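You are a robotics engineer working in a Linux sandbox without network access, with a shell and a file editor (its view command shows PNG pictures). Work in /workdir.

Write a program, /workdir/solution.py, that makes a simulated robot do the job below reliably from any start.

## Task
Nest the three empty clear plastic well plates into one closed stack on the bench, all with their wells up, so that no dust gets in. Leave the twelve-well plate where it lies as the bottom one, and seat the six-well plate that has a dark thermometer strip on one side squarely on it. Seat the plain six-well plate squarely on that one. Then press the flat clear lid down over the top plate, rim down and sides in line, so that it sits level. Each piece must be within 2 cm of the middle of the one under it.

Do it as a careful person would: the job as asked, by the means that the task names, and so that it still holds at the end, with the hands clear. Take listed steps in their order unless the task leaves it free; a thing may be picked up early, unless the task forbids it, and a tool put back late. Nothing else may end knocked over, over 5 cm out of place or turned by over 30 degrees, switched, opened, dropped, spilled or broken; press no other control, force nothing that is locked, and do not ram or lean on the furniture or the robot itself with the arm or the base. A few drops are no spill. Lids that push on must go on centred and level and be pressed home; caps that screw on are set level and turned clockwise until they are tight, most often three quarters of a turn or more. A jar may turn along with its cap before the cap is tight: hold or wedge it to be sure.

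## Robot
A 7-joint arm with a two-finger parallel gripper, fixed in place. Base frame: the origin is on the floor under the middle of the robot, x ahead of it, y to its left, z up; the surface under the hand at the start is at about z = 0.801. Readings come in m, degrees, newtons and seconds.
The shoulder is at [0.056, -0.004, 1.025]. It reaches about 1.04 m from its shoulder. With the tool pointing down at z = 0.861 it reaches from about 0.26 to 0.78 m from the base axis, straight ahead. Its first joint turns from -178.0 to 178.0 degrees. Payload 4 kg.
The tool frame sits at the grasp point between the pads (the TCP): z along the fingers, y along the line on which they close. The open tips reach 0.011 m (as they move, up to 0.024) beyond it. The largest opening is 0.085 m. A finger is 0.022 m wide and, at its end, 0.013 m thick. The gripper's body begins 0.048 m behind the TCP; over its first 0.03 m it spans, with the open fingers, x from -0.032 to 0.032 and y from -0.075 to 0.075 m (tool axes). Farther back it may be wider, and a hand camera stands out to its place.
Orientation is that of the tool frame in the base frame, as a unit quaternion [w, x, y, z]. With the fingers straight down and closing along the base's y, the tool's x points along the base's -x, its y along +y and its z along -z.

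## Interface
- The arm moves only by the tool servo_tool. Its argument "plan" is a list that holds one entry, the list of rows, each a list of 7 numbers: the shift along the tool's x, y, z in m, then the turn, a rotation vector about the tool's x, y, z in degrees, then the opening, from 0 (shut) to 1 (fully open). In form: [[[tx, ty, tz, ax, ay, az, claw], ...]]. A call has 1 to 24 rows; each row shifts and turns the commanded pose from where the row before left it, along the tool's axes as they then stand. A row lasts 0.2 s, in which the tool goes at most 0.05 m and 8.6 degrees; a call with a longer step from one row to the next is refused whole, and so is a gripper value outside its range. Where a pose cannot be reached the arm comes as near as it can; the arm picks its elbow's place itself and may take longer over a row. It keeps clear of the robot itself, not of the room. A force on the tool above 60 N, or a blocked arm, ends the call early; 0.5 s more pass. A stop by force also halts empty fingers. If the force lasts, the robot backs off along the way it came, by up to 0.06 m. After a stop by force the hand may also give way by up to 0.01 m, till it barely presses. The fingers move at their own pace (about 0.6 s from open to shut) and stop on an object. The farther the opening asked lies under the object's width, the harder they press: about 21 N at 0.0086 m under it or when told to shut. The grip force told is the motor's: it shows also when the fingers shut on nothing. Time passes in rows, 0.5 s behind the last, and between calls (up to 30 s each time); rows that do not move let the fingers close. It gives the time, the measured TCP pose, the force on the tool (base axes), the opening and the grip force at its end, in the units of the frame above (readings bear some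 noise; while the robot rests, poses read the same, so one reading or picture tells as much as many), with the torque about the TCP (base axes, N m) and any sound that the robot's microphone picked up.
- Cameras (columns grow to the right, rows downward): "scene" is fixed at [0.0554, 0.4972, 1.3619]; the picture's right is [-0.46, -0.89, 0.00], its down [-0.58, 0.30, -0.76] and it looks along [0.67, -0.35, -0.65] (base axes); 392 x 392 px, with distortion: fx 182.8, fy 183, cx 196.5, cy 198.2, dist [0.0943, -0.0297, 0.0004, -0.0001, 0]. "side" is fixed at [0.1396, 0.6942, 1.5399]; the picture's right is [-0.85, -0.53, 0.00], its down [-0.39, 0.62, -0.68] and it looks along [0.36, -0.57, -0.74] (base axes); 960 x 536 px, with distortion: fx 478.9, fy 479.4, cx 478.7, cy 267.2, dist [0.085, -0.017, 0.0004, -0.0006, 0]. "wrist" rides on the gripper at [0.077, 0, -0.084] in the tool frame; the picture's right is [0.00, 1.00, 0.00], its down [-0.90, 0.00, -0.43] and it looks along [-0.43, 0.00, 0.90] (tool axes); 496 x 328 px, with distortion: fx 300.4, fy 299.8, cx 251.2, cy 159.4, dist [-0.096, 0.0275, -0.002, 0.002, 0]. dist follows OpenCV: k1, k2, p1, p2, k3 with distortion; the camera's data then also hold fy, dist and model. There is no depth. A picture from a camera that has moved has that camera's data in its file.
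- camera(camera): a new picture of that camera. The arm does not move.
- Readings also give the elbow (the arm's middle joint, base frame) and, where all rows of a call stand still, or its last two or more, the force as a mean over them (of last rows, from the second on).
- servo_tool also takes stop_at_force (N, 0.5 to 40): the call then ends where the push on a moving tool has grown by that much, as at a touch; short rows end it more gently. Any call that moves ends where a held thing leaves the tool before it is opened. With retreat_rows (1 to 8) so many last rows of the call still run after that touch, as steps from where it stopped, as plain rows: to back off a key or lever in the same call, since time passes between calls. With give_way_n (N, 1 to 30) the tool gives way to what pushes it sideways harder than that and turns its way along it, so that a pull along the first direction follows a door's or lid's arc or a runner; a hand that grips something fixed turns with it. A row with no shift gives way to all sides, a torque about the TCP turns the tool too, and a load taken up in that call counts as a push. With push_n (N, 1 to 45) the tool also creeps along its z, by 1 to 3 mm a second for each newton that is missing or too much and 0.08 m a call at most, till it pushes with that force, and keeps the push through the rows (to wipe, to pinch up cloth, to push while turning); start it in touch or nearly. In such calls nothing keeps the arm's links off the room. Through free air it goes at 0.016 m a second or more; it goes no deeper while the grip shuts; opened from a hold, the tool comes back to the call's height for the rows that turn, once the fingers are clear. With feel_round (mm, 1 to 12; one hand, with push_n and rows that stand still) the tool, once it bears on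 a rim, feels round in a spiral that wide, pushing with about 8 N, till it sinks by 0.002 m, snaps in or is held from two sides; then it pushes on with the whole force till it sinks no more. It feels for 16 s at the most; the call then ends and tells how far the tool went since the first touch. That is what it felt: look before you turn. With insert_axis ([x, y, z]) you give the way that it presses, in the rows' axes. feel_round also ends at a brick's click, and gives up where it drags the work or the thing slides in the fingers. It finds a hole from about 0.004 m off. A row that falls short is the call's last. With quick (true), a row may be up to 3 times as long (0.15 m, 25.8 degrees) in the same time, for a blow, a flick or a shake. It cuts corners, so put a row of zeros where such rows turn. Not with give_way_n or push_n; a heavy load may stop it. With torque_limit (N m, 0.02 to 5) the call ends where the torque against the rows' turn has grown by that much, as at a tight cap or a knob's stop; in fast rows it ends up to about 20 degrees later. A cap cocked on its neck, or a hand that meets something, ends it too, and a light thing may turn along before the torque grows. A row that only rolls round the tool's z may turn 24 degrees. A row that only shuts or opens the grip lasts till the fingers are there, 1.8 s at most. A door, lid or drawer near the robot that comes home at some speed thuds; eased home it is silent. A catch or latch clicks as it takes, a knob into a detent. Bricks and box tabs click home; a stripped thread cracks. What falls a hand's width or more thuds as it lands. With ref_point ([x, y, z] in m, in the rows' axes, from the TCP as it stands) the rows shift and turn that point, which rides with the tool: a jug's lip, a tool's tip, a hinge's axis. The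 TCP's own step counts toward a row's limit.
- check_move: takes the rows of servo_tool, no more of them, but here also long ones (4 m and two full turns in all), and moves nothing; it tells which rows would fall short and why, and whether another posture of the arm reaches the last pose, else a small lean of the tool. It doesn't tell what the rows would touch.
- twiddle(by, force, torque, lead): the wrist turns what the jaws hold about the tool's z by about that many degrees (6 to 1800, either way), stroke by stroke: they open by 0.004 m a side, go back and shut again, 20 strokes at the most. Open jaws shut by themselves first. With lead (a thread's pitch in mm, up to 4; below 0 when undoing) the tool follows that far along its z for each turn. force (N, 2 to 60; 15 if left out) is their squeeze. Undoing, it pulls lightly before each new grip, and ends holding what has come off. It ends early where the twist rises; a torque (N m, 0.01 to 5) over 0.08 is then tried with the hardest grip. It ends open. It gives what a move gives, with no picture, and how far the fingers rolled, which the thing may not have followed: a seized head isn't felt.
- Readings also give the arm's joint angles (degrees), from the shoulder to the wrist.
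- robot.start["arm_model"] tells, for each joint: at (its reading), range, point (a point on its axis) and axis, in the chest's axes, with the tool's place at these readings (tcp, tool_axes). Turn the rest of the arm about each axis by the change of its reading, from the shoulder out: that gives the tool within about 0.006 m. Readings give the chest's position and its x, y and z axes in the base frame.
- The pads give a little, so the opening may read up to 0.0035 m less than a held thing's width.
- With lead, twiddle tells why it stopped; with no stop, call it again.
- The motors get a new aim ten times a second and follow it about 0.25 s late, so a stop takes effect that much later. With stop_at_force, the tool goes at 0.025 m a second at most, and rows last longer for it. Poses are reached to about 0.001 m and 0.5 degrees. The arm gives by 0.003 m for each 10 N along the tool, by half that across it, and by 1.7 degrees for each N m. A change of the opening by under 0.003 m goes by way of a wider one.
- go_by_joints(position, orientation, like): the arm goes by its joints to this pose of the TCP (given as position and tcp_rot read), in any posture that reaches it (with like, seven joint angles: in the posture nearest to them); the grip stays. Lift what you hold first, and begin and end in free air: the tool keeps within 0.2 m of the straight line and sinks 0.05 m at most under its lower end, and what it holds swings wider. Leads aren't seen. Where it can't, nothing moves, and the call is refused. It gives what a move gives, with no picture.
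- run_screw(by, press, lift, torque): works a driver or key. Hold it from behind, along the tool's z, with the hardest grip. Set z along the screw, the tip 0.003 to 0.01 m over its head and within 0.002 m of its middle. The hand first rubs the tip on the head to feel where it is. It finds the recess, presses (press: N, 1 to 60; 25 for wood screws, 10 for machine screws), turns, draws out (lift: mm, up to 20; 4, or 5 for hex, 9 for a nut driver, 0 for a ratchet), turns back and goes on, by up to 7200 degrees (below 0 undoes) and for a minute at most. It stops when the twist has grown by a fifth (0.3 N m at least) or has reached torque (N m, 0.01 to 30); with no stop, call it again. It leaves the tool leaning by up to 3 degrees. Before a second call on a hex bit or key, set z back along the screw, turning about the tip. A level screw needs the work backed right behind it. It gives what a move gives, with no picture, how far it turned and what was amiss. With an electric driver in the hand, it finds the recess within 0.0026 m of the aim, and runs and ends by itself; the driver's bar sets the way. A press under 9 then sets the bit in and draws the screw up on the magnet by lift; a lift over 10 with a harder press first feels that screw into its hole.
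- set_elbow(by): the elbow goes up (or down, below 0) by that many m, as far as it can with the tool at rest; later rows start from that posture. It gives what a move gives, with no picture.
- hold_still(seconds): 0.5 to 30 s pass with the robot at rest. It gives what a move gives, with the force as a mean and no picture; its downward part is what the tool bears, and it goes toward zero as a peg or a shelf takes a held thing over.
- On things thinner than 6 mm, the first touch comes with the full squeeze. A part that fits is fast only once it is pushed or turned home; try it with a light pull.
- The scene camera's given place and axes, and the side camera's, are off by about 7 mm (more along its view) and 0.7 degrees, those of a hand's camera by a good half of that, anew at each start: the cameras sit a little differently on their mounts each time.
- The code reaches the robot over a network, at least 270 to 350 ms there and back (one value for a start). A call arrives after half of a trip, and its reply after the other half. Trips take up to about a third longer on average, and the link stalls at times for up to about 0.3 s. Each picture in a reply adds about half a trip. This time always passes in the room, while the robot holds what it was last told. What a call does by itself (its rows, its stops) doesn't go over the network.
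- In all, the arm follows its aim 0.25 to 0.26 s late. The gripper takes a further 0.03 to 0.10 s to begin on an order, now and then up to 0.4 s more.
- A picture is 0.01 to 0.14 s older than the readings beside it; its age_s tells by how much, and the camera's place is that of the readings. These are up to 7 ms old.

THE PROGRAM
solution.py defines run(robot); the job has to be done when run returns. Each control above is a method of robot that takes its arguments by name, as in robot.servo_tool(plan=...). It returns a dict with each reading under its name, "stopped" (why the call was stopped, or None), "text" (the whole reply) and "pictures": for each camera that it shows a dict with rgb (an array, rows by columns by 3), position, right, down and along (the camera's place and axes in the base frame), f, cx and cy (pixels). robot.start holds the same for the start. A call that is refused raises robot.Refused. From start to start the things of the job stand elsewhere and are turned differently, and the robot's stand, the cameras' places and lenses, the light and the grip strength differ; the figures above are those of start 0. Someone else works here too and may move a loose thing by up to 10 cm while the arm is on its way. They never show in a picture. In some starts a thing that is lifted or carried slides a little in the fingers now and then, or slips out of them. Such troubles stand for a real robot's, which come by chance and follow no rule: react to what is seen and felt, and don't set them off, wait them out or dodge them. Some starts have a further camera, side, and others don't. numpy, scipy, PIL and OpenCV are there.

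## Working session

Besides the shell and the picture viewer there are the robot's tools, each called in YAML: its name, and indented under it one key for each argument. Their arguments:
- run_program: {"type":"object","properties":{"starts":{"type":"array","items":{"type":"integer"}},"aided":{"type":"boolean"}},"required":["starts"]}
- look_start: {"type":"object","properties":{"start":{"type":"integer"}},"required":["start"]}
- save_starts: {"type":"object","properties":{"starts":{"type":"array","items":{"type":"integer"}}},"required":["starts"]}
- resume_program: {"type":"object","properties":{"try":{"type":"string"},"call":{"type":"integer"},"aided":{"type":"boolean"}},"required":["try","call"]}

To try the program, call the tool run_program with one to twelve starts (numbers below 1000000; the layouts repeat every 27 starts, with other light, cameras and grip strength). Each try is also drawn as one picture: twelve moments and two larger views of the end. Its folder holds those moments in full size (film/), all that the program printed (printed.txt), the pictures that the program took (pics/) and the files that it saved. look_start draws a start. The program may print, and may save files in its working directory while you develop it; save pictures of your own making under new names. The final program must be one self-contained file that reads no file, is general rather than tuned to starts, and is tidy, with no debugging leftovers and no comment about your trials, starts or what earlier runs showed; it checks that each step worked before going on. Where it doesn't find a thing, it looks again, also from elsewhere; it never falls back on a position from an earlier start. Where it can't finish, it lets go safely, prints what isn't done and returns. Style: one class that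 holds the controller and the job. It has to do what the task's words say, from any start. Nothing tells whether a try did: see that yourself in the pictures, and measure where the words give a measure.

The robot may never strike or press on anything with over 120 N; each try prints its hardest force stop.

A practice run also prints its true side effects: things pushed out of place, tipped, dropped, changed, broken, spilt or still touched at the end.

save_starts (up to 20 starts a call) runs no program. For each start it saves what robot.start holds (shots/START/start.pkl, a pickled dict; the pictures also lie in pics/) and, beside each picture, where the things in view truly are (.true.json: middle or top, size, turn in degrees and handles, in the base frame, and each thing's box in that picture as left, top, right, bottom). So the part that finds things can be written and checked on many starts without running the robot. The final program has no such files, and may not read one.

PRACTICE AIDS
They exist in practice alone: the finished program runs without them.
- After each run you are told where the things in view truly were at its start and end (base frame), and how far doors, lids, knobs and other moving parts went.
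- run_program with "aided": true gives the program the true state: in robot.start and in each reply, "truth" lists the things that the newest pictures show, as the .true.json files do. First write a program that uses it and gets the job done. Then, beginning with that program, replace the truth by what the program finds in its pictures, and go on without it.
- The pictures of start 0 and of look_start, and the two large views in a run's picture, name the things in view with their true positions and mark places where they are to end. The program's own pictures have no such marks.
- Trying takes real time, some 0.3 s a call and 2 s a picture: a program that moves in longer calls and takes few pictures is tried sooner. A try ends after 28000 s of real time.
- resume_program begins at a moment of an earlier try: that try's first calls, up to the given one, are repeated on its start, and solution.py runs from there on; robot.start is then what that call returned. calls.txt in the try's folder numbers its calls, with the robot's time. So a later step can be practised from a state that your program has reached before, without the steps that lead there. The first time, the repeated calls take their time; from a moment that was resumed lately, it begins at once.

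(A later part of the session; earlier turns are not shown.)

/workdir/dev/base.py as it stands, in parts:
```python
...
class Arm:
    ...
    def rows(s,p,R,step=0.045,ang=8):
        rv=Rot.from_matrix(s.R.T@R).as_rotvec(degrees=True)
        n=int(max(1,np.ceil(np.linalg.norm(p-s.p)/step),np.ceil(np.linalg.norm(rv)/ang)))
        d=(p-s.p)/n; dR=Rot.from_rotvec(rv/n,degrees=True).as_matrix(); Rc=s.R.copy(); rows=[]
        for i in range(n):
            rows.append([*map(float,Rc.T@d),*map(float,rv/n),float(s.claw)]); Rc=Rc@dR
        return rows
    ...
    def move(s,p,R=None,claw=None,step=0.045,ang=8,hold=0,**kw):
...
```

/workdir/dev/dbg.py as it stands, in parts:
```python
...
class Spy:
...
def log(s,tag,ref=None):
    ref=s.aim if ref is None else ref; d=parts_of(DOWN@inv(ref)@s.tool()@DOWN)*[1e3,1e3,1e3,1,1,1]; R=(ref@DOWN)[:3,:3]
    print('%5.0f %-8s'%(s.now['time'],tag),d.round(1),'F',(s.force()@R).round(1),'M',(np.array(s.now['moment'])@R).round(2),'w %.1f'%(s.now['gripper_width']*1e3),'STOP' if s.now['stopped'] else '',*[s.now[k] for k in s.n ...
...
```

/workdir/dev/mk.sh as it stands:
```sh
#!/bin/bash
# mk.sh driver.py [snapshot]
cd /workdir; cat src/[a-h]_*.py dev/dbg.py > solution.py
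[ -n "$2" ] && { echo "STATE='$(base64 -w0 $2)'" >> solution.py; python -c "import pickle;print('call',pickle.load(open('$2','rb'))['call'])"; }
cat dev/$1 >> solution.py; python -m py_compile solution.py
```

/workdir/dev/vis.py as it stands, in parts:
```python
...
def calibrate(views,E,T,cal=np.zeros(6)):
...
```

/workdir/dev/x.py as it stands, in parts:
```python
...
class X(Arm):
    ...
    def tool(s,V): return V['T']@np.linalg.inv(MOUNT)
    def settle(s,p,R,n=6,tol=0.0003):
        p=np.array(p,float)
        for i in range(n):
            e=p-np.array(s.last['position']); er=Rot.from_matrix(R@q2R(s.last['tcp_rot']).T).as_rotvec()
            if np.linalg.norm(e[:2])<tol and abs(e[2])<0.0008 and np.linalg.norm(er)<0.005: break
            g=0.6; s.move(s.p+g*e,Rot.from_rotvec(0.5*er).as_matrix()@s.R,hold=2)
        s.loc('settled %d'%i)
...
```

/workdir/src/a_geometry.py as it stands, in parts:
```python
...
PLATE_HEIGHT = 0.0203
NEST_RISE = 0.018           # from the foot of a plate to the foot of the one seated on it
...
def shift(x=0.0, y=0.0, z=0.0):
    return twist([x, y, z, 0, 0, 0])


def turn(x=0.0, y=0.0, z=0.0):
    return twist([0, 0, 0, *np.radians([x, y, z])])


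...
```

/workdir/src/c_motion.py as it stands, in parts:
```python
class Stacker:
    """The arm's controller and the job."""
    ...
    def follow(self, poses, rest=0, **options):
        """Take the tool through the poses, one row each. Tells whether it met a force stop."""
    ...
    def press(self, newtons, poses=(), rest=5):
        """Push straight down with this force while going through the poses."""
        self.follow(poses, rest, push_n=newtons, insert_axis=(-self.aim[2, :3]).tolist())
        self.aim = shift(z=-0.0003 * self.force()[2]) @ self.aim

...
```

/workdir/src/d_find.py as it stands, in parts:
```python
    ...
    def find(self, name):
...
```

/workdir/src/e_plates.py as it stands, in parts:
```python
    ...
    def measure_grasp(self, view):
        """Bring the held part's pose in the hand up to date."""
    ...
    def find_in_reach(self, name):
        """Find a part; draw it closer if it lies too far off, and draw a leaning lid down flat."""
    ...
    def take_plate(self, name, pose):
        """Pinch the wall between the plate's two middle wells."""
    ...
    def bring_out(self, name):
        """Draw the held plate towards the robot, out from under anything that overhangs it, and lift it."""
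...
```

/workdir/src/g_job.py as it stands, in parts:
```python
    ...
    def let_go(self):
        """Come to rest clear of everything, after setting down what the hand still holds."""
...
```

```bash
cd /workdir; for d in runs/02[67]* runs/03[23]*; do echo "## $d"; grep -E "press  |misfit|Trying" $d/printed.txt | cut -c1-110; done
```

```text
## runs/026_start14
   88 press    [-3.6 -1.7  0.8  0.2  0.   0.1] F [1.5 1.  4.7] M [ 0.05 -0.04 -0.01] w 12.4 
   91 press    [-5.9 -3.7  0.6  0.1  0.1  0.1] F [0.4 0.7 4.2] M [ 0.07 -0.2   0.02] w 12.4 
   misfit 0.53 0.63 [-0.07 -0.03  0.33 -0.03  0.15  0.01]
  186 press    [-3.3 -1.9  2.3 -0.2  0.2 -0.1] F [1.3 1.6 4.7] M [-0.17 -0.03  0.04] w 12.0 
  188 press    [-5.  -4.   2.1 -0.2  0.2 -0.1] F [1.3 1.5 4.9] M [-0.14  0.02  0.08] w 12.0 
  205 press    [-3.7 -1.9  0.9  0.   0.1  0.1] F [0.8 1.1 4.6] M [ 0.01 -0.03  0.02] w 12.0 
  208 press    [-5.4 -3.6  0.9 -0.   0.   0.2] F [1.5 1.2 4.7] M [-0.02 -0.02 -0.01] w 12.0 
  224 press    [-3.3 -2.9  0.8  0.   0.1  0.1] F [ 1.2 -0.1  4.9] M [ 0.19  0.11 -0.02] w 12.0 
  227 press    [-5.1 -4.1  0.9  0.   0.1 -0. ] F [1.2 1.7 4.7] M [ 0.19  0.04 -0.05] w 12.0 
Trying again: the plain six-well plate did not drop into its seat.
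  278 press    [-2.9 -1.1  2.  -0.3  0.2 -0. ] F [1.5 0.4 4.1] M [-0.21  0.07 -0.  ] w 11.9 
  281 press    [-4.3 -3.   0.9  0.2  0.1 -0.1] F [1.  0.4 4.5] M [ 0.17  0.01 -0.03] w 11.9 
  296 press    [-3.1 -2.8  1.6 -0.5  0.   0. ] F [1.5 1.  4.6] M [-0.1   0.06  0.01] w 11.9 
  299 press    [-5.2 -5.   1.1  0.1 -0.1 -0.1] F [1.5 0.4 4. ] M [ 0.15 -0.05 -0.03] w 11.9 
  312 press    [-3.1 -2.5  1.9 -0.8  0.1  0.1] F [1.2 1.1 4.2] M [-0.18  0.06  0.03] w 11.9 
  315 press    [-4.8 -3.8  1.7 -0.8 -0.   0.1] F [1.1 1.  4.7] M [-0.1   0.05  0.03] w 11.9 
Trying again: the plain six-well plate did not drop into its seat.
## runs/026_start3
Trying again: the six-well plate with the strip is not where it should be in the hand.
Trying again: the arm fell short of a pose.
Trying again: the arm fell short of a pose.
## runs/026_start8
  197 press    [-1.1 -2.3  0.3 -0.   0.3 -0.2] F [1.3 1.  4.6] M [-0.08  0.01 -0.04] w 12.1 
   misfit 0.57 0.76 [ 0.01  0.02  0.05  0.08 -0.12  0.01]
  254 press    [-4.  -2.6  0.4 -0.3 -0.1  0.3] F [1.4 0.1 4.6] M [ 0.02  0.06 -0.03] w 12.0 
   misfit 0.47 0.73 [-0.15  0.02  0.38  0.24 -0.2  -0.08]
Trying again: the lid did not come up with the fingers.
## runs/027_start0
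   80 press    [-0.9 -1.7  0.2 -0.   0.2 -0.1] F [1.5 0.9 4.4] M [ 0.04  0.   -0.  ] w 11.9 
   misfit 0.45 0.66 [-0.03 -0.    0.1  -0.19  0.03 -0.03]
  165 press    [ 2.6  3.5  0.4  0.1 -0.1 -0.1] F [0.3 0.5 3.8] M [ 0.01 -0.04 -0.03] w 12.1 
   misfit 0.37 0.62 [-0.    0.05  0.01 -0.11  0.08 -0.02]
Trying again: the finger did not go down beside the lid.
Trying again: the lid did not come up with the fingers.
Trying again: the lid did not come up with the fingers.
Trying again: the lid did not come up with the fingers.
Trying again: the lid did not come up with the fingers.
## runs/027_start14
   86 press    [-3.7 -2.9  1.6 -0.   0.6 -0.3] F [0.6 0.8 4.6] M [-0.01  0.13 -0.07] w 12.2 
   88 press    [-5.8 -5.3  1.6 -0.   0.4 -0.3] F [0.6 1.3 4.5] M [ 0.01  0.16 -0.07] w 12.2 
  105 press    [ 1.6  2.2  2.   0.2 -0.5  0.1] F [-1.2 -1.1  4.4] M [ 0.02 -0.25 -0.05] w 12.2 
  108 press    [3.8 4.4 0.6 0.2 0.2 0.2] F [ 0.3 -0.4  4. ] M [-0.01 -0.06  0.05] w 12.2 
   misfit 0.54 0.64 [-0.01  0.    0.35 -0.09  0.1   0.01]
Trying again: the move was stopped: stopped in row 9: the held thing left the tool; the commanded pose is now 
  232 press    [ 2.5  1.8  0.8  0.2 -0.2 -0. ] F [-0.7 -1.3  4.5] M [-0.01 -0.2  -0.03] w 11.7 
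   misfit 0.41 0.62 [-0.26  0.1   0.53 -0.21  0.19  0.11]
Trying again: the lid did not come to rest on the stack.
Trying again: the fingers did not meet the stack.
Trying again: the fingers did not meet the stack.
Trying again: the fingers did not meet the stack.
Trying again: the move was stopped: stopped in row 3: the held thing left the tool; the commanded pose is now 
## runs/027_start3
   74 press    [-2.3 -0.7  1.3 -0.2 -0.2 -0. ] F [0.9 0.3 4.1] M [-0.22 -0.01  0.02] w 12.4 
   76 press    [-4.6 -3.3  0.3  0.1 -0.1 -0. ] F [-0.1 -0.   4.2] M [ 0.01 -0.1   0.02] w 12.4 
   misfit 0.45 0.67 [-0.   -0.01  0.24 -0.06  0.09 -0.06]
  168 press    [ 2.6  1.4  0.9 -0.2 -0.1 -0.2] F [-0.4  0.1  4.6] M [ 0.01 -0.03  0.  ] w 12.0 
  170 press    [ 5.2  3.5  0.7 -0.2 -0.1 -0. ] F [-0.6 -0.1  5.2] M [-0.03 -0.02  0.01] w 12.0 
   misfit 0.38 0.61 [-0.11  0.04  0.4   0.08  0.14 -0.01]
## runs/027_start8
Trying again: the move was stopped: stopped in row 9: the held thing left the tool; the commanded pose is now 
  266 press    [ 3.   2.8  0.2  0.1 -0.1 -0.3] F [-1.  -1.5  4.1] M [-0.01  0.03  0.01] w 12.0 
   misfit 0.59 0.76 [ 0.2   0.03 -0.13 -0.03  0.16  0.01]
  328 press    [-2.5 -3.4  0.3 -0.4  0.2  0.2] F [1.1 1.  4.4] M [ 0.03  0.15 -0.03] w 12.0 
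   misfit 0.48 0.70 [ 0.02  0.05  0.12  0.33 -0.01 -0.03]
Trying again: the lid did not come up with the fingers.
## runs/032_start1
  112 press    [ 2.7  2.9  0.1 -0.2 -0.   0. ] F [-0.8 -0.2  4.2] M [-0.04 -0.03 -0.04] w 12.0 
   misfit 0.62 0.79 [ 0.15  0.01  0.06 -0.03 -0.19  0.02]
  163 press    [-2.9 -1.9  0.2 -0.2 -0.1  0.2] F [0.2 0.4 5.1] M [-0.02 -0.21  0.01] w 11.9 
   misfit 0.48 0.73 [-0.3  -0.01  0.36  0.1  -0.11 -0.02]
## runs/032_start12
Trying again: the move was stopped: stopped in row 1: the held thing left the tool; the commanded pose is now 
  116 press    [ 2.5  3.6  3.4  0.2 -0.  -0.3] F [-0.5 -1.   5.4] M [ 0.03 -0.06 -0.02] w 0.0 
  118 press    [ 3.9  5.1  3.6  0.1  0.  -0.3] F [-0.9 -1.1  4. ] M [-0.05 -0.02 -0.02] w 0.0 
Trying again: the move was stopped: stopped in row 2: the held thing left the tool; the commanded pose is now 
  168 press    [-3.4 -2.3  2.4  0.  -0.1 -0.2] F [0.5 0.2 4.6] M [ 0.01 -0.03 -0.02] w 13.1 
  170 press    [-5.5 -4.   2.1 -0.1 -0.  -0.3] F [0.7 0.5 4.2] M [ 0.03 -0.05  0.  ] w 12.3 
  195 press    [-2.3 -4.8  0.7 -0.1 -0.   0.2] F [ 0.8 -0.3  4.5] M [ 0.07  0.05 -0.02] w 12.1 
   misfit 0.52 0.65 [0.02 0.06 0.19 0.1  0.05 0.01]
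  276 press    [ 3.3  3.4  0.5  0.1  0.  -0. ] F [-0.1 -0.6  4.2] M [-0.04 -0.06 -0.02] w 11.9 
   misfit 0.40 0.66 [-0.17  0.04  0.47  0.2   0.09  0.01]
## runs/032_start20
## runs/032_start21
   93 press    [-1.  -1.9 -0.  -0.2 -0.1  0.2] F [0.2 1.7 4.3] M [-0.01 -0.03  0.  ] w 12.6 
   misfit 0.60 0.77 [ 0.02 -0.   -0.06  0.07  0.36  0.01]
  198 press    [2.  2.9 0.3 0.1 0.  0. ] F [-0.5 -0.8  4.7] M [ 0.06  0.06 -0.  ] w 12.3 
   misfit 0.43 0.71 [-0.17  0.11  0.23 -0.02  0.17  0.14]
## runs/032_start7
   85 press    [-3.2 -4.3  0.5 -0.2  0.1  0.1] F [0.6 0.7 4.7] M [-0.04 -0.17  0.05] w 11.8 
   misfit 0.52 0.67 [-0.09 -0.    0.46  0.01 -0.1   0.03]
Trying again: the move was stopped: stopped in row 8: the held thing left the tool; the commanded pose is now 
  204 press    [ 1.2  3.3  0.6 -0.2  0.1 -0.1] F [-1.4 -1.   4.8] M [ 0.12 -0.13  0.01] w 12.0 
   misfit 0.37 0.69 [-0.61 -0.05  0.83 -0.02 -0.04 -0.08]
## runs/033_start2
   93 press    [-3.  -2.8  1.2  0.1  0.5  0.1] F [1.4 0.2 5.1] M [ 0.02  0.3  -0.07] w 12.1 
   96 press    [-5.1 -5.6  1.1  0.1  0.4  0. ] F [0.9 1.  4.6] M [0.06 0.   0.  ] w 12.1 
   misfit 0.57 0.64 [2.69 0.01 1.35 0.01 0.7  0.02]
Trying again: the six-well plate with the strip is not seated.
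  133 press    [2.9 4.9 0.2 0.2 0.2 0.2] F [ 0.2 -0.1  2.6] M [ 0.   -0.    0.01] w 12.5 
   misfit 0.49 0.69 [-0.1  -0.03  0.4  -0.05 -0.04  0.03]
  186 press    [-4.  -3.3  1.5 -0.1  0.1 -0. ] F [1.2 0.6 4.5] M [-0.23  0.01  0.01] w 12.3 
  189 press    [-5.7 -5.3  1.7 -0.   0.1  0.1] F [1.6 0.9 4.8] M [-0.16  0.06  0.02] w 12.3 
  206 press    [ 2.1  2.7  0.1 -0.  -0.   0.3] F [-1.   0.1  4.2] M [-0.04 -0.03 -0.01] w 12.3 
   misfit 0.43 0.67 [-0.06 -0.    0.59 -0.07 -0.19  0.04]
## runs/033_start20
  100 press    [-2.4 -2.7  0.2 -0.   0.2  0. ] F [1.4 0.2 4.1] M [ 0.11  0.03 -0.13] w 12.2 
   misfit 0.53 0.65 [ 0.04 -0.02  0.34  0.04  0.13  0.03]
  168 press    [ 2.6  3.   0.6  0.3 -0.   0.3] F [-0.5 -1.2  4.8] M [-0.02  0.04  0.02] w 12.5 
   misfit 0.39 0.64 [-0.18  0.06  0.53  0.1   0.26  0.04]
## runs/033_start4
   77 press    [-3.3 -2.8  1.7 -0.4 -0.  -0.3] F [0.7 0.9 4.5] M [-0.2   0.02  0.07] w 12.3 
   80 press    [-5.5 -5.   1.6 -0.4 -0.  -0.3] F [1.  1.2 4.4] M [-0.17  0.04  0.02] w 12.3 
   97 press    [ 2.8  2.3  1.2 -0.1 -0.6 -0.2] F [-1.5 -0.9  4.5] M [-0.1  -0.19 -0.05] w 12.3 
  100 press    [ 4.3  3.8  1.2 -0.  -0.4 -0.2] F [-1.2 -1.   4.3] M [-0.11 -0.21 -0.03] w 12.3 
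   misfit 0.50 0.67 [-0.25  0.08  1.33  0.09 -0.92  0.03]
Trying again: the six-well plate with the strip is not seated.
  141 press    [-2.6 -3.4 -0.1 -0.1 -0.3  0. ] F [1.3 0.8 4.6] M [ 0.05 -0.04  0.  ] w 12.9 
   misfit 0.51 0.69 [-0.06  0.11  0.11  0.19  0.02  0.03]
  199 press    [ 2.6  1.9  0.3 -0.1  0.4  0. ] F [ 0.  -0.6  5. ] M [-0.03  0.04  0.  ] w 12.6 
   misfit 0.41 0.65 [-0.15  0.06  0.36  0.19  0.01  0.03]
## runs/033_start5
Trying again: the move was stopped: stopped in row 10: the held thing left the tool; the commanded pose is now
  127 press    [ 1.5  1.7 -0.1 -0.2 -0.1 -0.2] F [-1.1 -0.4  4.4] M [ 0.05 -0.06 -0.04] w 12.2 
   misfit 0.46 0.62 [-0.09 -0.02  0.28 -0.13  0.12 -0.02]
  184 press    [2.4 2.3 1.5 0.3 0.1 0.2] F [-1.  -0.9  4.9] M [ 0.15 -0.06  0.03] w 12.2 
  187 press    [4.1 4.3 1.2 0.4 0.1 0.2] F [-0.4 -0.9  4.8] M [ 0.17 -0.03  0.02] w 12.2 
   misfit 0.37 0.59 [-0.15 -0.81  1.29  1.39  0.05  0.01]
Trying again: the plain six-well plate is not seated.
  228 press    [-2.1 -2.9  0.1 -0.3  0.   0.1] F [0.5 1.1 4.5] M [ 0.02 -0.03  0.04] w 12.2 
   misfit 0.40 0.61 [-0.18  0.09  0.47 -0.01  0.04 -0.04]
## runs/033_start6
   98 press    [-2.7 -2.9  0.1 -0.1 -0.1  0.5] F [-0.2  0.2  3.9] M [ 0.05 -0.19 -0.04] w 12.2 
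   misfit 0.53 0.71 [ 0.2   0.08 -0.14  0.06 -0.05  0.05]
  150 press    [2.3 2.9 1.6 0.3 0.1 0.2] F [-1.  -0.9  4.6] M [ 0.15 -0.18  0.01] w 12.0 
  152 press    [4.7 5.3 1.4 0.3 0.1 0.2] F [-0.8 -0.9  4.4] M [ 0.2  -0.17  0.01] w 12.0 
  167 press    [-2.9 -3.   0.2  0.  -0.2  0.3] F [1.3 0.9 5. ] M [ 0.05 -0.25  0.05] w 12.0 
   misfit 0.42 0.67 [-0.01  0.11  0.1   0.1  -0.01  0.04]
## runs/033_start9
   98 press    [-2.9 -2.2  0.2  0.  -0.   0.2] F [0.4 0.4 4.1] M [ 0.12 -0.09  0.05] w 12.5 
   misfit 0.57 0.75 [ 0.07  0.06  0.02  0.02 -0.09  0.01]
  148 press    [ 2.2  1.2  0.4  0.1 -0.2 -0.1] F [-0.9 -0.9  4.2] M [ 0.06 -0.04  0.03] w 12.4 
   misfit 0.47 0.72 [-0.13 -0.01  0.24 -0.03 -0.04 -0.04]
```

```bash
cd /workdir; cat > dev/g6.py <<'E'
def run(robot):
    self=Stacker(Spy(robot)); self.robot.camera=self.robot.r.camera
    self.calibrate('twelve'); self.take_plate('strip', self.find_in_reach('strip')); self.bring_out('strip')
    def tipped(roll, pitch, x, y, z=0.0):
        corner = shift(0.062, 0.041, PLATE_HEIGHT - NEST_RISE)
        plate = base @ shift(x*1e-3, y*1e-3, NEST_RISE + z*1e-3) @ corner @ turn(-roll, pitch) @ inv(corner)
        return plate @ inv(self.grasp @ swap)
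    paths={'A':[(2.5,1.7,3,3,0),(2.5,1.7,-1,-1,5),(0,0,-2,-2,6)],
           'B':[(2.5,1.7,3,3,0),(2.5,1.7,-2,-2,6),(0,0,-3,-3,8)],
           'C':[(3,1.7,3,3,0),(3,1.7,-1,-1,5),(3,0,-2,-1.5,5),(0,0,-2,-3,7)]}
    res={k:[] for k in paths}
    for i in range(36):
        k='ABC'[i%3]; path=paths[k]
        swap = turn(z=next(self.corners)); base = self.find('twelve') @ swap; self.measure_grasp(self.views[-1])
        a=path[0][:4]
        self.move(tipped(*a, 8), step=0.02, rest=2); self.settle(tipped(*a, 6), 0.001)
        offset = self.aim @ inv(tipped(*a, 6))
        if not self.move(offset @ tipped(*a), step=0.003, rest=1, stop_at_force=4):
            self.log('down',tipped(*a))
            self.follow([offset @ tipped(*v) for p,q in zip(path,path[1:]) for v in np.linspace(p[:4],q[:4],q[4]+1)[1:]])
            self.log('flat',tipped(0,0,0,0))
            self.press(5,rest=6); self.log('press '+k, tipped(0,0,0,0)); res[k].append(round(1e3*(self.tool()[2,3]-tipped(0,0,0,0)[2,3]),1))
        else: res[k].append(9)
        self.move(tipped(0,0,0,0,15), step=0.005)
    for k in res: print(k,*res[k])
    self.let_go()
E
dev/mk.sh g6.py
```

```text
(no output)
```

run_program:
  starts: [4,6]

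```text
start 4: the program ran to its end; ended at 642 s after 371 calls; force stops 0; side effects: none; picture: runs/034_start4/film.png
truly, at the start (base frame, m): six-well plate with thermometer strip middle [0.464, 0.432, 0.81], turned 118.0 degrees; twelve-well plate middle [0.484, 0.058, 0.81], turned 131.0 degrees; six-well plate middle [0.671, 0.089, 0.81], turned -127.0 degrees; well plate lid middle [0.677, -0.161, 0.805], turned 5.0 degrees
truly, at the end (base frame, m): six-well plate with thermometer strip middle [0.465, 0.432, 0.81], turned 117.0 degrees; twelve-well plate middle [0.516, 0.042, 0.81], turned 131.0 degrees; six-well plate middle [0.671, 0.089, 0.81], turned -127.0 degrees; well plate lid middle [0.677, -0.161, 0.805], turned 5.0 degrees; print head lever middle [0.5, 0.56, 0.994], turned to -0.0 degrees (shut 0.0, open 85.0); apply button middle [0.542, 0.275, 0.834], slid to -0.0 (shut 0.0, open 0.004); print head middle [0.561, 0.608, 0.961], slid to -0.0 (shut 0.0, open 0.01); printer cover middle [0.644, 0.45, 1.012], turned to -0.0 degrees (shut 0.0, open 165.0); liner rewind knob middle [0.674, 0.493, 0.916], turned to 0.0 degrees (shut 0.0, open 360.0); feed button middle [0.569, 0.249, 0.834], slid to -0.0 (shut 0.0, open 0.004); pinch roller lever middle [0.526, 0.659, 0.886], turned to 0.0 degrees (shut 0.0, open 50.0); wing screw middle [0.493, 0.662, 0.84], turned to 0.0 degrees (shut 0.0, open 180.0); ribbon take-up knob middle [0.573, 0.59, 1.053], turned to 0.0 degrees (shut 0.0, open 360.0); ribbon supply knob middle [0.64, 0.526, 1.054], turned to 0.0 degrees (shut 0.0, open 360.0); reset button middle [0.595, 0.222, 0.834], slid to -0.0 (shut 0.0, open 0.004); applicator pad middle [0.533, 0.688, 0.964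], slid to 0.0 (shut 0.0, open 0.09)
truly, parts that move: apply button slides from 0 (shut) to 4 (open) mm: -0 at the start, -0 to -0 on the way, -0 at the end; print head lever turns from 0 (shut) to 85 (open) degrees: -0 at the start, -0 to -0 on the way, -0 at the end; feed button slides from 0 (shut) to 4 (open) mm: -0 at the start, -0 to -0 on the way, -0 at the end; reset button slides from 0 (shut) to 4 (open) mm: -0 at the start, -0 to -0 on the way, -0 at the end; printer cover turns from 0 (shut) to 165 (open) degrees: -0 at the start, -0 to -0 on the way, -0 at the end; labeller power switch turns from 0 (shut) to 60 (open) degrees: 60 at the start, 60 to 60 on the way, 60 at the end; ribbon take-up knob turns from 0 (shut) to 360 (open) degrees: 0 at the start, 0 to 0 on the way, 0 at the end; print head slides from 0 (shut) to 10 (open) mm: -0 at the start, -0 to -0 on the way, -0 at the end
2.1 
   inspect twelve 0.59 [512.5  46.9 800.  130.9] t0
   grasp 0.75 [  0.98   0.25 -30.23  -0.21  -0.03  -0.04]
  544 down     [ 0.1 -0.6 -0.5  0.1  0.   0.1] F [-0.2 -0.3 -1.2] M [0. 0. 0.] w 12.1 
  547 flat     [-1.8 -2.2  0.2 -0.1  0.   0. ] F [0.1 0.7 1.2] M [-0.01  0.14  0.02] w 12.1 
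  549 press A  [-1.8 -2.3  0.1 -0.1  0.2  0. ] F [0.3 0.6 4.2] M [ 0.    0.05 -0.02] w 12.1 
   inspect twelve 0.55 [514.3  46.2 800.  130.9] t0
   grasp 0.74 [  0.97   0.28 -30.23  -0.08  -0.01  -0.04]
  556 down     [ 0.9  0.   0.2  0.1 -0.3  0. ] F [-0.3 -0.7 -0.1] M [-0.    0.04 -0.03] w 12.1 
  560 flat     [ 2.6  3.6  0.5  0.1 -0.2  0.1] F [ 0.2 -0.7  0.5] M [-0.06  0.09  0.02] w 12.1 
  562 press B  [2.4 3.2 0.1 0.  0.  0.1] F [0.8 0.5 4. ] M [-0.03  0.24 -0.04] w 12.1 
   inspect twelve 0.54 [511.4  46.1 800.  130.9] t0
   grasp 0.76 [  0.97   0.26 -30.21  -0.16   0.02  -0.04]
  574 down     [ 0.4 -0.1 -0.4  0.  -0.2 -0.1] F [-0.4 -0.1  0.8] M [ 0.01 -0.02 -0.05] w 12.1 
  579 flat     [-1.7 -2.9  0.1 -0.2  0.1  0. ] F [-0.9 -0.9  1.5] M [-0.    0.11 -0.  ] w 12.1 
  581 press C  [-1.7 -2.9  0.1 -0.2  0.1  0. ] F [0.2 0.5 4.1] M [-0.01  0.18 -0.03] w 12.1 
   inspect twelve 0.55 [515.4  46.1 800.  130.9] t0
   grasp 0.75 [  0.98   0.26 -30.25  -0.09   0.07  -0.06]
  590 down     [-0.1 -0.  -0.2 -0.   0.3 -0.1] F [-0.1  0.5 -0.6] M [-0.    0.06 -0.03] w 12.1 
  594 flat     [ 0.5  1.6  1.5  0.1 -0.2  0.1] F [-0.3  0.9  3.7] M [-0.1  -0.26  0.06] w 12.1 
  596 press A  [ 0.5  1.5  1.3  0.1 -0.5  0.1] F [-0.3  1.   4.4] M [-0.07 -0.36  0.04] w 12.1 
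   inspect twelve 0.59 [514.6  45.5 800.  130.9] t0
   grasp 0.75 [  0.98   0.24 -30.23  -0.27  -0.06  -0.05]
  606 down     [ 0.7  0.3  0.3  0.2 -0.1 -0.1] F [-0.6  0.2 -1.3] M [-0.03  0.04  0.04] w 12.1 
  609 flat     [-2.1 -3.3  1.9 -0.2  0.2 -0.3] F [1.3 1.  3.8] M [ 0.03  0.28 -0.06] w 12.1 
  611 press B  [-2.4 -3.5  1.8 -0.2  0.3 -0.4] F [0.6 0.5 4.3] M [ 0.02  0.26 -0.01] w 12.1 
   inspect twelve 0.56 [519.   44.2 800.  130.7] t0
   grasp 0.75 [  0.96   0.27 -30.25  -0.12   0.05  -0.04]
  621 down     [-0.1 -0.4  0.3  0.2 -0.  -0.1] F [0.3 0.5 0.4] M [ 0.02 -0.01 -0.03] w 12.1 
  625 flat     [1.  3.3 1.7 0.5 0.1 0.3] F [-0.2 -1.4  2. ] M [0.1  0.18 0.03] w 12.1 
  628 press C  [ 0.8  3.1  1.2  0.7 -0.2  0.2] F [ 0.8 -0.1  4.1] M [0.16 0.1  0.02] w 12.1 
A 0.1 0.4 0.1 1.0 0.1 9 -0.1 2.0 -0.1 1.5 0.1 1.3
B 0.1 0.1 2.1 0.1 1.2 0.1 -0.0 0.1 0.3 0.2 0.1 1.8
C 0.2 0.0 0.0 -0.1 -0.0 1.7 -0.0 -0.0 1.6 0.2 0.1 1.3

start 6: the program ran to its end; ended at 707 s after 406 calls; force stops 0; side effects: plate was pushed out of place; picture: runs/034_start6/film.png
truly, at the start (base frame, m): six-well plate with thermometer strip middle [0.563, 0.458, 0.81], turned -119.0 degrees; twelve-well plate middle [0.57, 0.123, 0.81], turned 133.0 degrees; six-well plate middle [0.722, 0.164, 0.81], turned -115.0 degrees; well plate lid middle [0.745, -0.083, 0.805], turned -37.0 degrees; labeller power switch middle [0.692, 0.267, 0.839], turned to 60.0 degrees (shut 0.0, open 60.0); reset button middle [0.666, 0.293, 0.834], slid to -0.0 (shut 0.0, open 0.004); feed button middle [0.639, 0.32, 0.834], slid to -0.0 (shut 0.0, open 0.004); apply button middle [0.613, 0.346, 0.834], slid to -0.0 (shut 0.0, open 0.004)
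truly, at the end (base frame, m): six-well plate with thermometer strip middle [0.538, 0.434, 0.81], turned -120.0 degrees; twelve-well plate middle [0.526, 0.155, 0.81], turned 133.0 degrees; six-well plate middle [0.722, 0.164, 0.81], turned -115.0 degrees; well plate lid middle [0.745, -0.083, 0.805], turned -37.0 degrees; apply button middle [0.613, 0.346, 0.834], slid to -0.0 (shut 0.0, open 0.004); feed button middle [0.639, 0.32, 0.834], slid to -0.0 (shut 0.0, open 0.004); reset button middle [0.666, 0.293, 0.834], slid to -0.0 (shut 0.0, open 0.004); print head lever middle [0.571, 0.631, 0.994], turned to -0.0 degrees (shut 0.0, open 85.0); printer cover middle [0.714, 0.521, 1.012], turned to -0.0 degrees (shut 0.0, open 165.0); labeller power switch middle [0.692, 0.267, 0.839], turned to 60.0 degrees (shut 0.0, open 60.0); liner rewind knob middle [0.745, 0.563, 0.916], turned to 0.0 degrees (shut 0.0, open 360.0); print head middle [0.632, 0.678, 0.961], slid to -0.0 (shut 0.0, open 0.01); ribbon supply knob middle [0.711, 0.597, 1.054], turned to 0.0 degrees (shut 0.0, open 360.0); ribbon take-up knob middle [0.644, 0.661, 1.053], turned to 0.0 degrees (shut 0.0, open 360.0); pinch roller lever middle [0.597, 0.73, 0.886], turned to 0.0 degrees (shut 0.0, open 50.0); label reel middle [0.8, 0.529, 1.012], turned -45.0 degrees
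truly, parts that move: labeller power switch turns from 0 (shut) to 60 (open) degrees: 60 at the start, 60 to 60 on the way, 60 at the end; reset button slides from 0 (shut) to 4 (open) mm: -0 at the start, -0 to -0 on the way, -0 at the end; feed button slides from 0 (shut) to 4 (open) mm: -0 at the start, -0 to -0 on the way, -0 at the end; apply button slides from 0 (shut) to 4 (open) mm: -0 at the start, -0 to -0 on the way, -0 at the end; print head lever turns from 0 (shut) to 85 (open) degrees: -0 at the start, -0 to -0 on the way, -0 at the end; printer cover turns from 0 (shut) to 165 (open) degrees: -0 at the start, -0 to -0 on the way, -0 at the end; liner rewind knob turns from 0 (shut) to 360 (open) degrees: 0 at the start, 0 to 0 on the way, 0 at the end; ribbon supply knob turns from 0 (shut) to 360 (open) degrees: 0 at the start, 0 to 0 on the way, 0 at the end
twelve 0.51 [532.5 151.9 800.  132.2] t0
   grasp 0.76 [ -0.74   0.21 -30.35   0.24  -1.28  -0.12]
  602 down     [ 0.8 -0.6  0.1  0.3  0.1  0.1] F [ 0.2 -0.2  0.9] M [ 0.01 -0.06 -0.  ] w 12.0 
  605 flat     [-1.5 -2.3  1.5 -0.1  0.4 -0.3] F [-0.3 -0.6  2.6] M [0.11 0.15 0.03] w 12.0 
  607 press A  [-1.8 -2.5  1.3 -0.1  0.7 -0.4] F [0.3 0.1 4.3] M [ 0.09  0.38 -0.05] w 12.0 
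   inspect twelve 0.57 [534.  152.4 800.  132.4] t0
   grasp 0.76 [ -0.74   0.24 -30.34   0.38  -1.16  -0.13]
  617 down     [ 0.2 -0.2  0.7  0.2 -0.3  0. ] F [-0.3 -0.7 -0.4] M [-0.01 -0.01  0.02] w 12.0 
  620 flat     [ 3.6  2.7  2.1  0.1 -0.2 -0.1] F [-0.9 -0.5  2.3] M [ 0.13 -0.13  0.  ] w 12.0 
  622 press B  [ 3.6  2.5  1.8  0.3 -0.2 -0.1] F [-0.   0.5  4.7] M [ 0.28 -0.14  0.02] w 12.0 
   inspect twelve 0.60 [528.1 154.  800.  132.4] t0
   grasp 0.76 [ -0.76   0.23 -30.37   0.44  -1.15  -0.12]
  630 down     [-0.9  0.4  0.   0.1 -0.2 -0. ] F [ 0.5 -0.1  0.4] M [ 0.   -0.09  0.01] w 12.0 
  635 flat     [-3.3 -2.3  2.  -0.2 -0.2  0.1] F [0.3 0.1 3.8] M [-0.15 -0.16  0.01] w 12.0 
  637 press C  [-3.3 -2.4  1.5 -0.4 -0.   0.2] F [0.5 0.5 4.1] M [-0.15 -0.07 -0.01] w 12.0 
   inspect twelve 0.59 [530.8 154.7 800.  132.5] t0
   grasp 0.76 [ -0.72   0.17 -30.36  -0.02  -1.33  -0.13]
  652 down     [ 0.3  0.1  0.6 -0.2  0.   0.2] F [ 0.7 -0.3 -0.2] M [-0.03 -0.   -0.01] w 12.0 
  655 flat     [ 2.5  2.2  2.4  0.1 -0.2  0.1] F [-1.5 -0.8  2.7] M [ 0.11 -0.17  0.01] w 12.0 
  657 press A  [ 2.6  2.3  2.3  0.1 -0.2  0.1] F [-0.4  0.3  4.3] M [ 0.13 -0.12 -0.01] w 12.0 
   inspect twelve 0.57 [526.  155.7 800.  132.6] t0
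   grasp 0.77 [ -0.73   0.18 -30.36   0.03  -1.37  -0.12]
  666 down     [ 0.   0.3  0.6 -0.3  0.2 -0.1] F [-0.7 -0.8 -0.3] M [ 0.02 -0.06  0.01] w 12.0 
  669 flat     [-2.  -3.2  1.1 -0.2  0.6 -0.1] F [0.9 0.5 4.5] M [-0.01  0.28 -0.01] w 12.0 
  671 press B  [-2.1 -3.3  1.1 -0.2  0.6 -0.1] F [0.5 0.7 4.4] M [ 0.05  0.26 -0.02] w 12.0 
   inspect twelve 0.58 [529.3 155.2 800.  132.5] t0
   grasp 0.76 [ -0.71   0.19 -30.36   0.21  -1.35  -0.14]
  685 down     [-0.2 -0.3  0.1  0.1 -0.1  0.1] F [-0.4  0.8 -0.1] M [-0.02  0.01  0.03] w 12.0 
  690 flat     [ 1.9  3.6  0.3 -0.  -0.2  0.1] F [1.1 0.  0.9] M [0.06 0.05 0.  ] w 12.0 
  692 press C  [ 1.8  3.4  0.1  0.1 -0.3  0.1] F [0.3 0.6 3.9] M [ 0.18 -0.01 -0.03] w 12.0 
A 0.1 2.1 1.7 1.6 0.3 0.2 2.1 0.1 0.0 0.3 1.4 2.3
B 2.1 0.2 1.6 1.3 0.1 0.2 0.1 1.0 2.2 0.2 1.7 1.2
C 1.1 0.2 0.1 0.1 2.1 0.2 0.2 2.0 0.0 0.1 1.6 0.1
```

```bash
cd /workdir; cat > dev/t16.py <<'E'
import re,sys,numpy as np
np.set_printoptions(suppress=True,precision=1,linewidth=200,floatmode='fixed',sign=' ')
for d in sys.argv[1:]:
    L=open(d+'/printed.txt').read().split('\n'); num=lambda l:np.array([float(x) for x in re.findall(r'-?\d+\.\d*',l)])
    ins=[(i,num(l)) for i,l in enumerate(L) if 'inspect twelve' in l]; rows=[]
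    for (i,a),(j,b) in zip(ins,ins[1:]):
        seg=L[i:j]; g=lambda k:[l for l in seg if k in l]
        if not g('press'): continue
        dn,fl,pr=num(g('down')[0]),num(g('flat')[0]),num(g('press')[0]); s=-np.sign(pr[0]+pr[1]); S=np.array([s,s,1,s,s,1])
        h=np.radians(a[4]); dx=np.array([[np.cos(h),np.sin(h)],[-np.sin(h),np.cos(h)]])@(b[1:3]-a[1:3])*s
        rows.append((pr[2]>.7,g('press')[0].split()[2],s,dn[:6]*S,fl[:6]*S,pr[2],'at',np.array([-pr[10],pr[9]])/pr[8]*1e3*s,'moved',dx,round(b[4]-a[4],1)))
    for r in sorted(rows,key=lambda r:r[:2]): print(*r[1:])
    print()
E
python dev/t16.py runs/034_start4 runs/034_start6
```

```text
A 1.0 [-0.1  0.7  0.2  0.1  0.1 -0.1] [-1.8 -2.5  0.4 -0.1  0.3 -0.1] 0.1 at [11.4 -0.0] moved [-2.7 -2.4] 0.0
A -1.0 [-0.4 -0.6  0.1 -0.0  0.1 -0.0] [-1.5 -3.1  0.7 -0.2  0.3  0.1] 0.3 at [ 24.3  43.2] moved [ 0.1 -2.1] 0.0
A 1.0 [ 0.4 -0.3 -0.0  0.2  0.2  0.0] [-1.7 -3.1  0.1 -0.1  0.2  0.1] 0.1 at [ 29.5   0.0] moved [-3.0 -2.8] 0.1
A 1.0 [ 0.5 -0.1  0.7 -0.0 -0.2  0.0] [-2.2 -2.6  0.3  0.1  0.2  0.0] 0.1 at [ 6.7  0.0] moved [-2.8 -2.3] 0.1
A 1.0 [-0.2 -0.9  0.4 -0.1  0.1  0.2] [-1.7 -2.2  1.9 -0.1  0.1  0.1] -0.1 at [-12.5   7.5] moved [-2.6 -2.1] 0.0
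A 1.0 [ 0.5  0.7 -0.0  0.2 -0.2  0.1] [-2.6 -2.0  0.7  0.0 -0.0 -0.0] -0.0 at [-2.4 -9.5] moved [-2.7 -1.9] 0.0
A 1.0 [ 0.1 -0.6 -0.5  0.1  0.0  0.1] [-1.8 -2.2  0.2 -0.1  0.0  0.0] 0.1 at [-11.9   0.0] moved [-1.7 -0.9] 0.0
B -1.0 [ 0.1 -0.0  0.5  0.1  0.3  0.1] [-2.9 -2.3  0.0  0.0  0.2  0.1] 0.1 at [22.7 -4.5] moved [-1.7 -0.9] 0.0
B 1.0 [ 0.2  0.2  1.1 -0.0 -0.1  0.0] [-2.2 -3.4  0.5 -0.0 -0.0 -0.1] 0.2 at [-30.0 -10.0] moved [-2.6 -2.0] -0.1
B 1.0 [ 0.5  0.2 -0.0 -0.0 -0.0  0.0] [-2.0 -2.1 -0.0 -0.1  0.2 -0.2] 0.1 at [-16.3   2.3] moved [-3.1 -2.4] -0.2
B 1.0 [ 0.4  0.5  0.3  0.1  0.0 -0.0] [-2.4 -3.4  0.3 -0.1 -0.0 -0.0] 0.1 at [ 18.2  11.4] moved [-3.4 -3.2] -0.1
B -1.0 [-0.4  0.1 -0.2  0.0 -0.2  0.0] [-3.0 -4.4  0.5 -0.4  0.2  0.1] -0.0 at [ 25.6  17.9] moved [-1.1 -2.2] 0.1
B 1.0 [ 1.4  0.2 -0.4  0.1 -0.1  0.1] [-2.3 -2.5  0.3 -0.1  0.3  0.3] 0.1 at [  2.6  15.4] moved [-3.2 -2.2] 0.3
B -1.0 [-0.9  0.5  0.1  0.2 -0.1 -0.1] [-2.6 -2.6  0.3 -0.0 -0.1 -0.0] 0.3 at [  4.8 -14.3] moved [-1.1 -2.1] 0.0
B 1.0 [-0.1  0.4  0.5  0.1  0.3  0.2] [-2.7 -2.0  0.6 -0.0  0.5  0.0] 0.2 at [ 66.7  20.5] moved [-3.3 -3.0] 0.0
B -1.0 [-0.9 -0.0  0.2 -0.1  0.3  0.0] [-2.6 -3.6  0.5 -0.1  0.2  0.1] 0.1 at [ 60.0   7.5] moved [-1.8 -2.3] 0.0
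C 1.0 [-0.5 -0.7 -0.2  0.1  0.0  0.0] [-2.6 -3.3  0.4 -0.2  0.1  0.1] 0.2 at [20.0 -2.2] moved [-3.3 -3.6] 0.1
C -1.0 [ 0.0  0.1 -0.1  0.0 -0.0  0.0] [-3.0 -2.4  0.0 -0.1 -0.0  0.1] 0.0 at [-9.5 11.9] moved [-0.7 -1.5] 0.0
C 1.0 [-0.1 -0.5 -0.2  0.2 -0.1  0.3] [-1.4 -3.1  0.0 -0.2  0.1  0.0] 0.0 at [-44.2   9.3] moved [-1.3 -3.0] 0.0
C -1.0 [-0.2  0.1  1.2 -0.0 -0.2  0.0] [-1.2 -3.1  0.9  0.1  0.3  0.0] -0.1 at [ 52.5 -15.0] moved [ 0.0 -2.3] -0.1
C 1.0 [ 1.4 -0.3  0.6  0.0 -0.0 -0.1] [-1.9 -2.9  0.1  0.0  0.0 -0.1] -0.0 at [40.0 -5.0] moved [-1.5 -3.1] -0.1
C 1.0 [ 0.1 -0.6 -0.0 -0.1 -0.1 -0.1] [-2.5 -3.2  0.1 -0.1  0.1 -0.4] -0.0 at [ -4.5 -18.2] moved [-2.1 -2.6] -0.2
C -1.0 [ 0.7 -0.2  0.2  0.0  0.0  0.2] [-1.8 -2.4  0.7 -0.5 -0.2  0.0] -0.0 at [-25.0 -22.5] moved [-0.2 -1.8] 0.0
C -1.0 [-0.5  1.4  0.6  0.0  0.2  0.2] [-2.6 -1.8  0.3 -0.1 -0.2  0.1] 0.2 at [ 16.3  14.0] moved [-0.2 -0.5] 0.0
C 1.0 [ 0.4 -0.1 -0.4  0.0 -0.2 -0.1] [-1.7 -2.9  0.1 -0.2  0.1  0.0] 0.1 at [-43.9  -2.4] moved [-2.6 -3.0] 0.0
A -1.0 [ 0.9  0.1 -0.3 -0.1 -0.0  0.1] [-1.3 -2.9  1.2 -0.1  0.6 -0.0] 1.0 at [-60.0   8.9] moved [-1.1 -2.0] -0.1
A -1.0 [-0.4  0.5  0.8 -0.1  0.1  0.0] [-2.9 -1.5  2.0 -0.0 -0.0  0.4] 2.0 at [ 23.8 -11.9] moved [-2.8 -1.3] 0.1
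A -1.0 [-0.2 -0.9  0.2  0.1  0.1  0.2] [-0.9 -2.8  1.5 -0.0  0.3  0.2] 1.5 at [-69.0  -7.1] moved [-0.7 -2.5] 0.0
A -1.0 [ 0.1  0.0 -0.2  0.0 -0.3 -0.1] [-0.5 -1.6  1.5 -0.1  0.2  0.1] 1.3 at [-81.8  15.9] moved [-0.1 -1.0] 0.0
B -1.0 [-0.1 -0.7 -0.2  0.1 -0.3 -0.3] [-2.2 -2.5  2.1  0.1 -0.2 -0.2] 2.1 at [-4.0 -8.0] moved [-1.4 -2.1] -0.3
B -1.0 [ 0.6 -0.3  0.3  0.3  0.2  0.0] [-2.1 -3.0  1.2  0.0  0.5  0.0] 1.2 at [-65.9 -15.9] moved [-1.7 -2.4] 0.2
B 1.0 [ 0.7  0.3  0.3  0.2 -0.1 -0.1] [-2.1 -3.3  1.9 -0.2  0.2 -0.3] 1.8 at [-60.5   4.7] moved [-3.9 -2.5] -0.2
C -1.0 [ 0.6  0.4  0.5 -0.0  0.1 -0.0] [-2.0 -2.9  2.2  0.1 -0.0  0.0] 1.7 at [ 31.7 -46.3] moved [-1.2 -2.8] 0.0
C 1.0 [ 0.3  0.6  0.0 -0.0 -0.1  0.1] [-2.5 -2.9  1.7 -0.5  0.2 -0.0] 1.6 at [ 20.0 -35.6] moved [-3.5 -4.1] 0.0

A 1.0 [ 0.6 -0.3  0.1  0.1 -0.1 -0.2] [-2.3 -2.1  0.3  0.0  0.0 -0.3] 0.1 at [ 60.5   7.9] moved [ 0.4 -0.8] -0.3
A 1.0 [-0.5  0.4  0.9 -0.1 -0.1  0.3] [-2.9 -3.3  0.9 -0.0  0.1  0.3] 0.2 at [ 46.3  22.0] moved [ 0.8 -1.4] 0.2
A -1.0 [ 1.1  0.9 -0.2 -0.1  0.0  0.2] [-1.8 -1.9  0.4 -0.1  0.3  0.2] 0.3 at [-12.5 -17.5] moved [-2.9 -1.3] 0.1
A -1.0 [-0.3 -0.6  0.2 -0.2 -0.0 -0.2] [-1.2 -1.7  1.9 -0.3  0.2 -0.1] 0.2 at [-47.1   2.9] moved [-2.4 -2.7] -0.2
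A 1.0 [ 0.6 -0.3 -0.0  0.1 -0.2 -0.2] [-2.3 -1.7  0.1  0.1 -0.1 -0.1] -0.0 at [ 23.1  56.4] moved [-0.5 -1.4] 0.0
A -1.0 [ 0.8  0.7 -0.5 -0.0 -0.1 -0.1] [-1.7 -2.1  0.4 -0.3  0.3  0.1] 0.3 at [-14.0  -0.0] moved [-2.4 -1.0] 0.0
B 1.0 [-0.1  0.3  0.5  0.0  0.1  0.1] [-2.7 -2.0  0.5 -0.2  0.2  0.1] 0.1 at [ 52.5  30.0] moved [-0.3 -1.6] 0.0
B -1.0 [ 0.1 -0.3 -0.2  0.0  0.0  0.1] [-2.9 -4.0  0.3 -0.2  0.2  0.1] 0.2 at [-15.4 -28.2] moved [-3.9 -2.8] 0.0
B 1.0 [ 0.1  0.3 -0.0 -0.1  0.0  0.2] [-3.7 -2.8  0.4  0.1  0.0  0.0] 0.2 at [ 46.3  24.4] moved [-0.4 -1.6] 0.2
B -1.0 [-0.5  0.3  0.7  0.1 -0.1 -0.0] [-4.7 -2.7  0.3  0.0  0.2 -0.1] 0.2 at [-19.0 -31.0] moved [-4.6 -2.0] -0.1
B 1.0 [-0.7 -0.0  0.3  0.1  0.1 -0.2] [-2.4 -3.2  0.6 -0.3  0.1 -0.1] 0.1 at [ 71.4  21.4] moved [-1.5 -2.4] -0.1
C -1.0 [ 0.3 -0.3  0.1  0.2  0.0  0.0] [-2.7 -2.5  0.7 -0.3  0.2 -0.1] 0.2 at [-7.1 -4.8] moved [-3.9 -2.1] -0.2
C 1.0 [ 0.1 -0.5  0.1  0.1  0.1  0.1] [-2.2 -2.9  0.2 -0.0 -0.1 -0.1] 0.0 at [ 12.5  52.5] moved [ 0.1 -1.3] -0.2
C -1.0 [-0.3  0.0  0.3 -0.1  0.2  0.1] [-2.4 -1.4  1.4 -0.4  0.0  0.1] 0.2 at [-47.5 -10.0] moved [-3.6 -1.3] 0.0
C -1.0 [ 0.0 -0.3 -0.6  0.3 -0.2 -0.3] [-2.6 -2.1  0.6 -0.1 -0.1 -0.1] 0.3 at [-41.5 -34.1] moved [-4.2 -2.1] -0.1
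C 1.0 [-1.0 -0.3  0.1  0.0  0.1  0.0] [-2.2 -3.3  0.3 -0.1  0.1  0.3] 0.1 at [ 58.1  27.9] moved [-0.5 -2.3] 0.1
C 1.0 [ 0.0  1.0  0.7  0.3 -0.0 -0.1] [-1.8 -2.9  0.1  0.2 -0.0  0.1] -0.0 at [ 52.5   0.0] moved [-0.2 -0.9] 0.1
C -1.0 [ 0.7  0.9  0.4  0.1 -0.4 -0.0] [-1.0 -2.2  0.5 -0.0 -0.0 -0.1] 0.2 at [-22.0 -24.4] moved [-2.4 -2.2] -0.2
A -1.0 [-0.6 -0.0  0.3  0.1  0.2  0.2] [-0.9 -2.7  2.2 -0.0  0.2 -0.0] 2.1 at [-18.6 -16.3] moved [-3.1 -3.2] 0.0
A 1.0 [ 0.2  0.2  0.4 -0.0 -0.0  0.1] [-2.1 -1.6  1.8 -0.5 -0.1  0.2] 1.7 at [ 35.7 -45.2] moved [-0.4 -2.2] 0.1
A -1.0 [-0.5 -0.1 -0.1 -0.1  0.1 -0.0] [-2.4 -0.7  2.0 -0.4  0.2 -0.1] 1.7 at [-14.0 -44.2] moved [-3.7 -1.9] -0.1
A 1.0 [-0.5 -0.7  1.0 -0.1  0.2 -0.0] [-2.0 -2.7  2.1 -0.3  0.3  0.1] 2.1 at [ 38.1 -16.7] moved [-1.0 -2.7] -0.1
A 1.0 [ 0.8 -0.6  0.1  0.3  0.1  0.1] [-1.5 -2.3  1.5 -0.1  0.4 -0.3] 1.3 at [-88.4  20.9] moved [-0.6 -1.4] 0.2
A -1.0 [-0.3 -0.1  0.6  0.2 -0.0  0.2] [-2.5 -2.2  2.4 -0.1  0.2  0.1] 2.3 at [-27.9 -30.2] moved [-4.0 -2.9] 0.1
B -1.0 [-0.4 -0.1  1.1 -0.4  0.1  0.1] [-2.1 -2.8  2.3 -0.1  0.2 -0.2] 2.2 at [ -2.0 -10.0] moved [-4.1 -3.8] -0.2
B -1.0 [-0.5 -0.4  0.2 -0.1  0.2 -0.1] [-2.7 -2.3  2.2 -0.2  0.2 -0.1] 1.7 at [-14.6 -56.1] moved [-3.3 -3.1] -0.2
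B 1.0 [ 0.5  0.2 -0.0 -0.0 -0.3 -0.0] [-1.7 -4.4  1.5  0.0  0.5  0.1] 1.3 at [-60.9   8.7] moved [-1.7 -2.3] 0.3
B 1.0 [ 0.3 -0.3  0.5 -0.4 -0.0 -0.4] [-2.3 -3.7  0.9 -0.0  0.6 -0.4] 0.9 at [-25.0  29.2] moved [-2.0 -1.4] 0.0
B -1.0 [-0.1 -0.2  0.4 -0.2  0.0 -0.1] [-2.6 -1.8  2.2 -0.1  0.2 -0.1] 2.2 at [ -0.0 -14.3] moved [-4.6 -3.0] 0.0
B -1.0 [-0.2  0.2  0.7 -0.2  0.3  0.0] [-3.6 -2.7  2.1 -0.1  0.2 -0.1] 1.8 at [-29.8 -59.6] moved [-5.2 -3.3] 0.0
B 1.0 [ 0.0  0.3  0.6 -0.3  0.2 -0.1] [-2.0 -3.2  1.1 -0.2  0.6 -0.1] 1.1 at [-59.1  11.4] moved [-2.6 -2.1] -0.1
C 1.0 [ 0.3 -0.6  0.2 -0.0 -0.1 -0.1] [-2.3 -2.0  1.8 -0.3 -0.0 -0.0] 1.0 at [ 41.9 -48.8] moved [ 1.0 -2.3] 0.0
C 1.0 [ 0.2  0.1  0.6  0.3  0.1  0.0] [-2.1 -2.4  2.0 -0.3 -0.0 -0.1] 2.0 at [-0.0 12.2] moved [-1.0 -2.6] -0.3
C -1.0 [-0.7  0.5  0.4 -0.0 -0.1  0.1] [-2.2 -1.5  2.1 -0.1  0.1  0.0] 2.1 at [-42.2 -48.9] moved [-4.1 -2.6] 0.1
C 1.0 [-0.9  0.4  0.0  0.1 -0.2 -0.0] [-3.3 -2.3  2.0 -0.2 -0.2  0.1] 1.5 at [ 17.1 -36.6] moved [-1.3 -2.5] 0.1
```

```bash
cd /workdir; python - <<'E'
s=open('dev/g6.py').read()
i=s.index("    paths="); j=s.index("    res=")
s=s[:i]+'''    paths={'A':[(2.5,1.7,3,3,0),(2.5,1.7,0,0,2),(0,0,-4.5,-4.5,3)],
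           'B':[(2.5,1.7,3,3,0),(2.5,1.7,0,0,1),(0,0,-4,-4,1)],
           'C':[(3,1.7,3,3,0),(3,1.7,-0.5,-0.5,2),(3,0,-4,-1,1),(0,0,-4.5,-4.5,1)]}
'''+s[j:]
s=s.replace("for v in np.linspace(p[:4],q[:4],q[4]+1)[1:]])","for v in np.linspace(p[:4],q[:4],q[4]+1)[1:]],rest=1)")
s=s.replace("        else: res[k]","            self.move(shift(*(tipped(0,0,0,0)-self.tool())[:2,3])@self.aim,step=.002)\n        else: res[k]")
s=s.replace("    for k in res: print(k,*res[k])\n    self.let_go()","    self.let_go()\n    for k in res: print(k,*res[k])")
open('dev/g6.py','w').write(s)
E
dev/mk.sh g6.py
```

```text
(no output)
```

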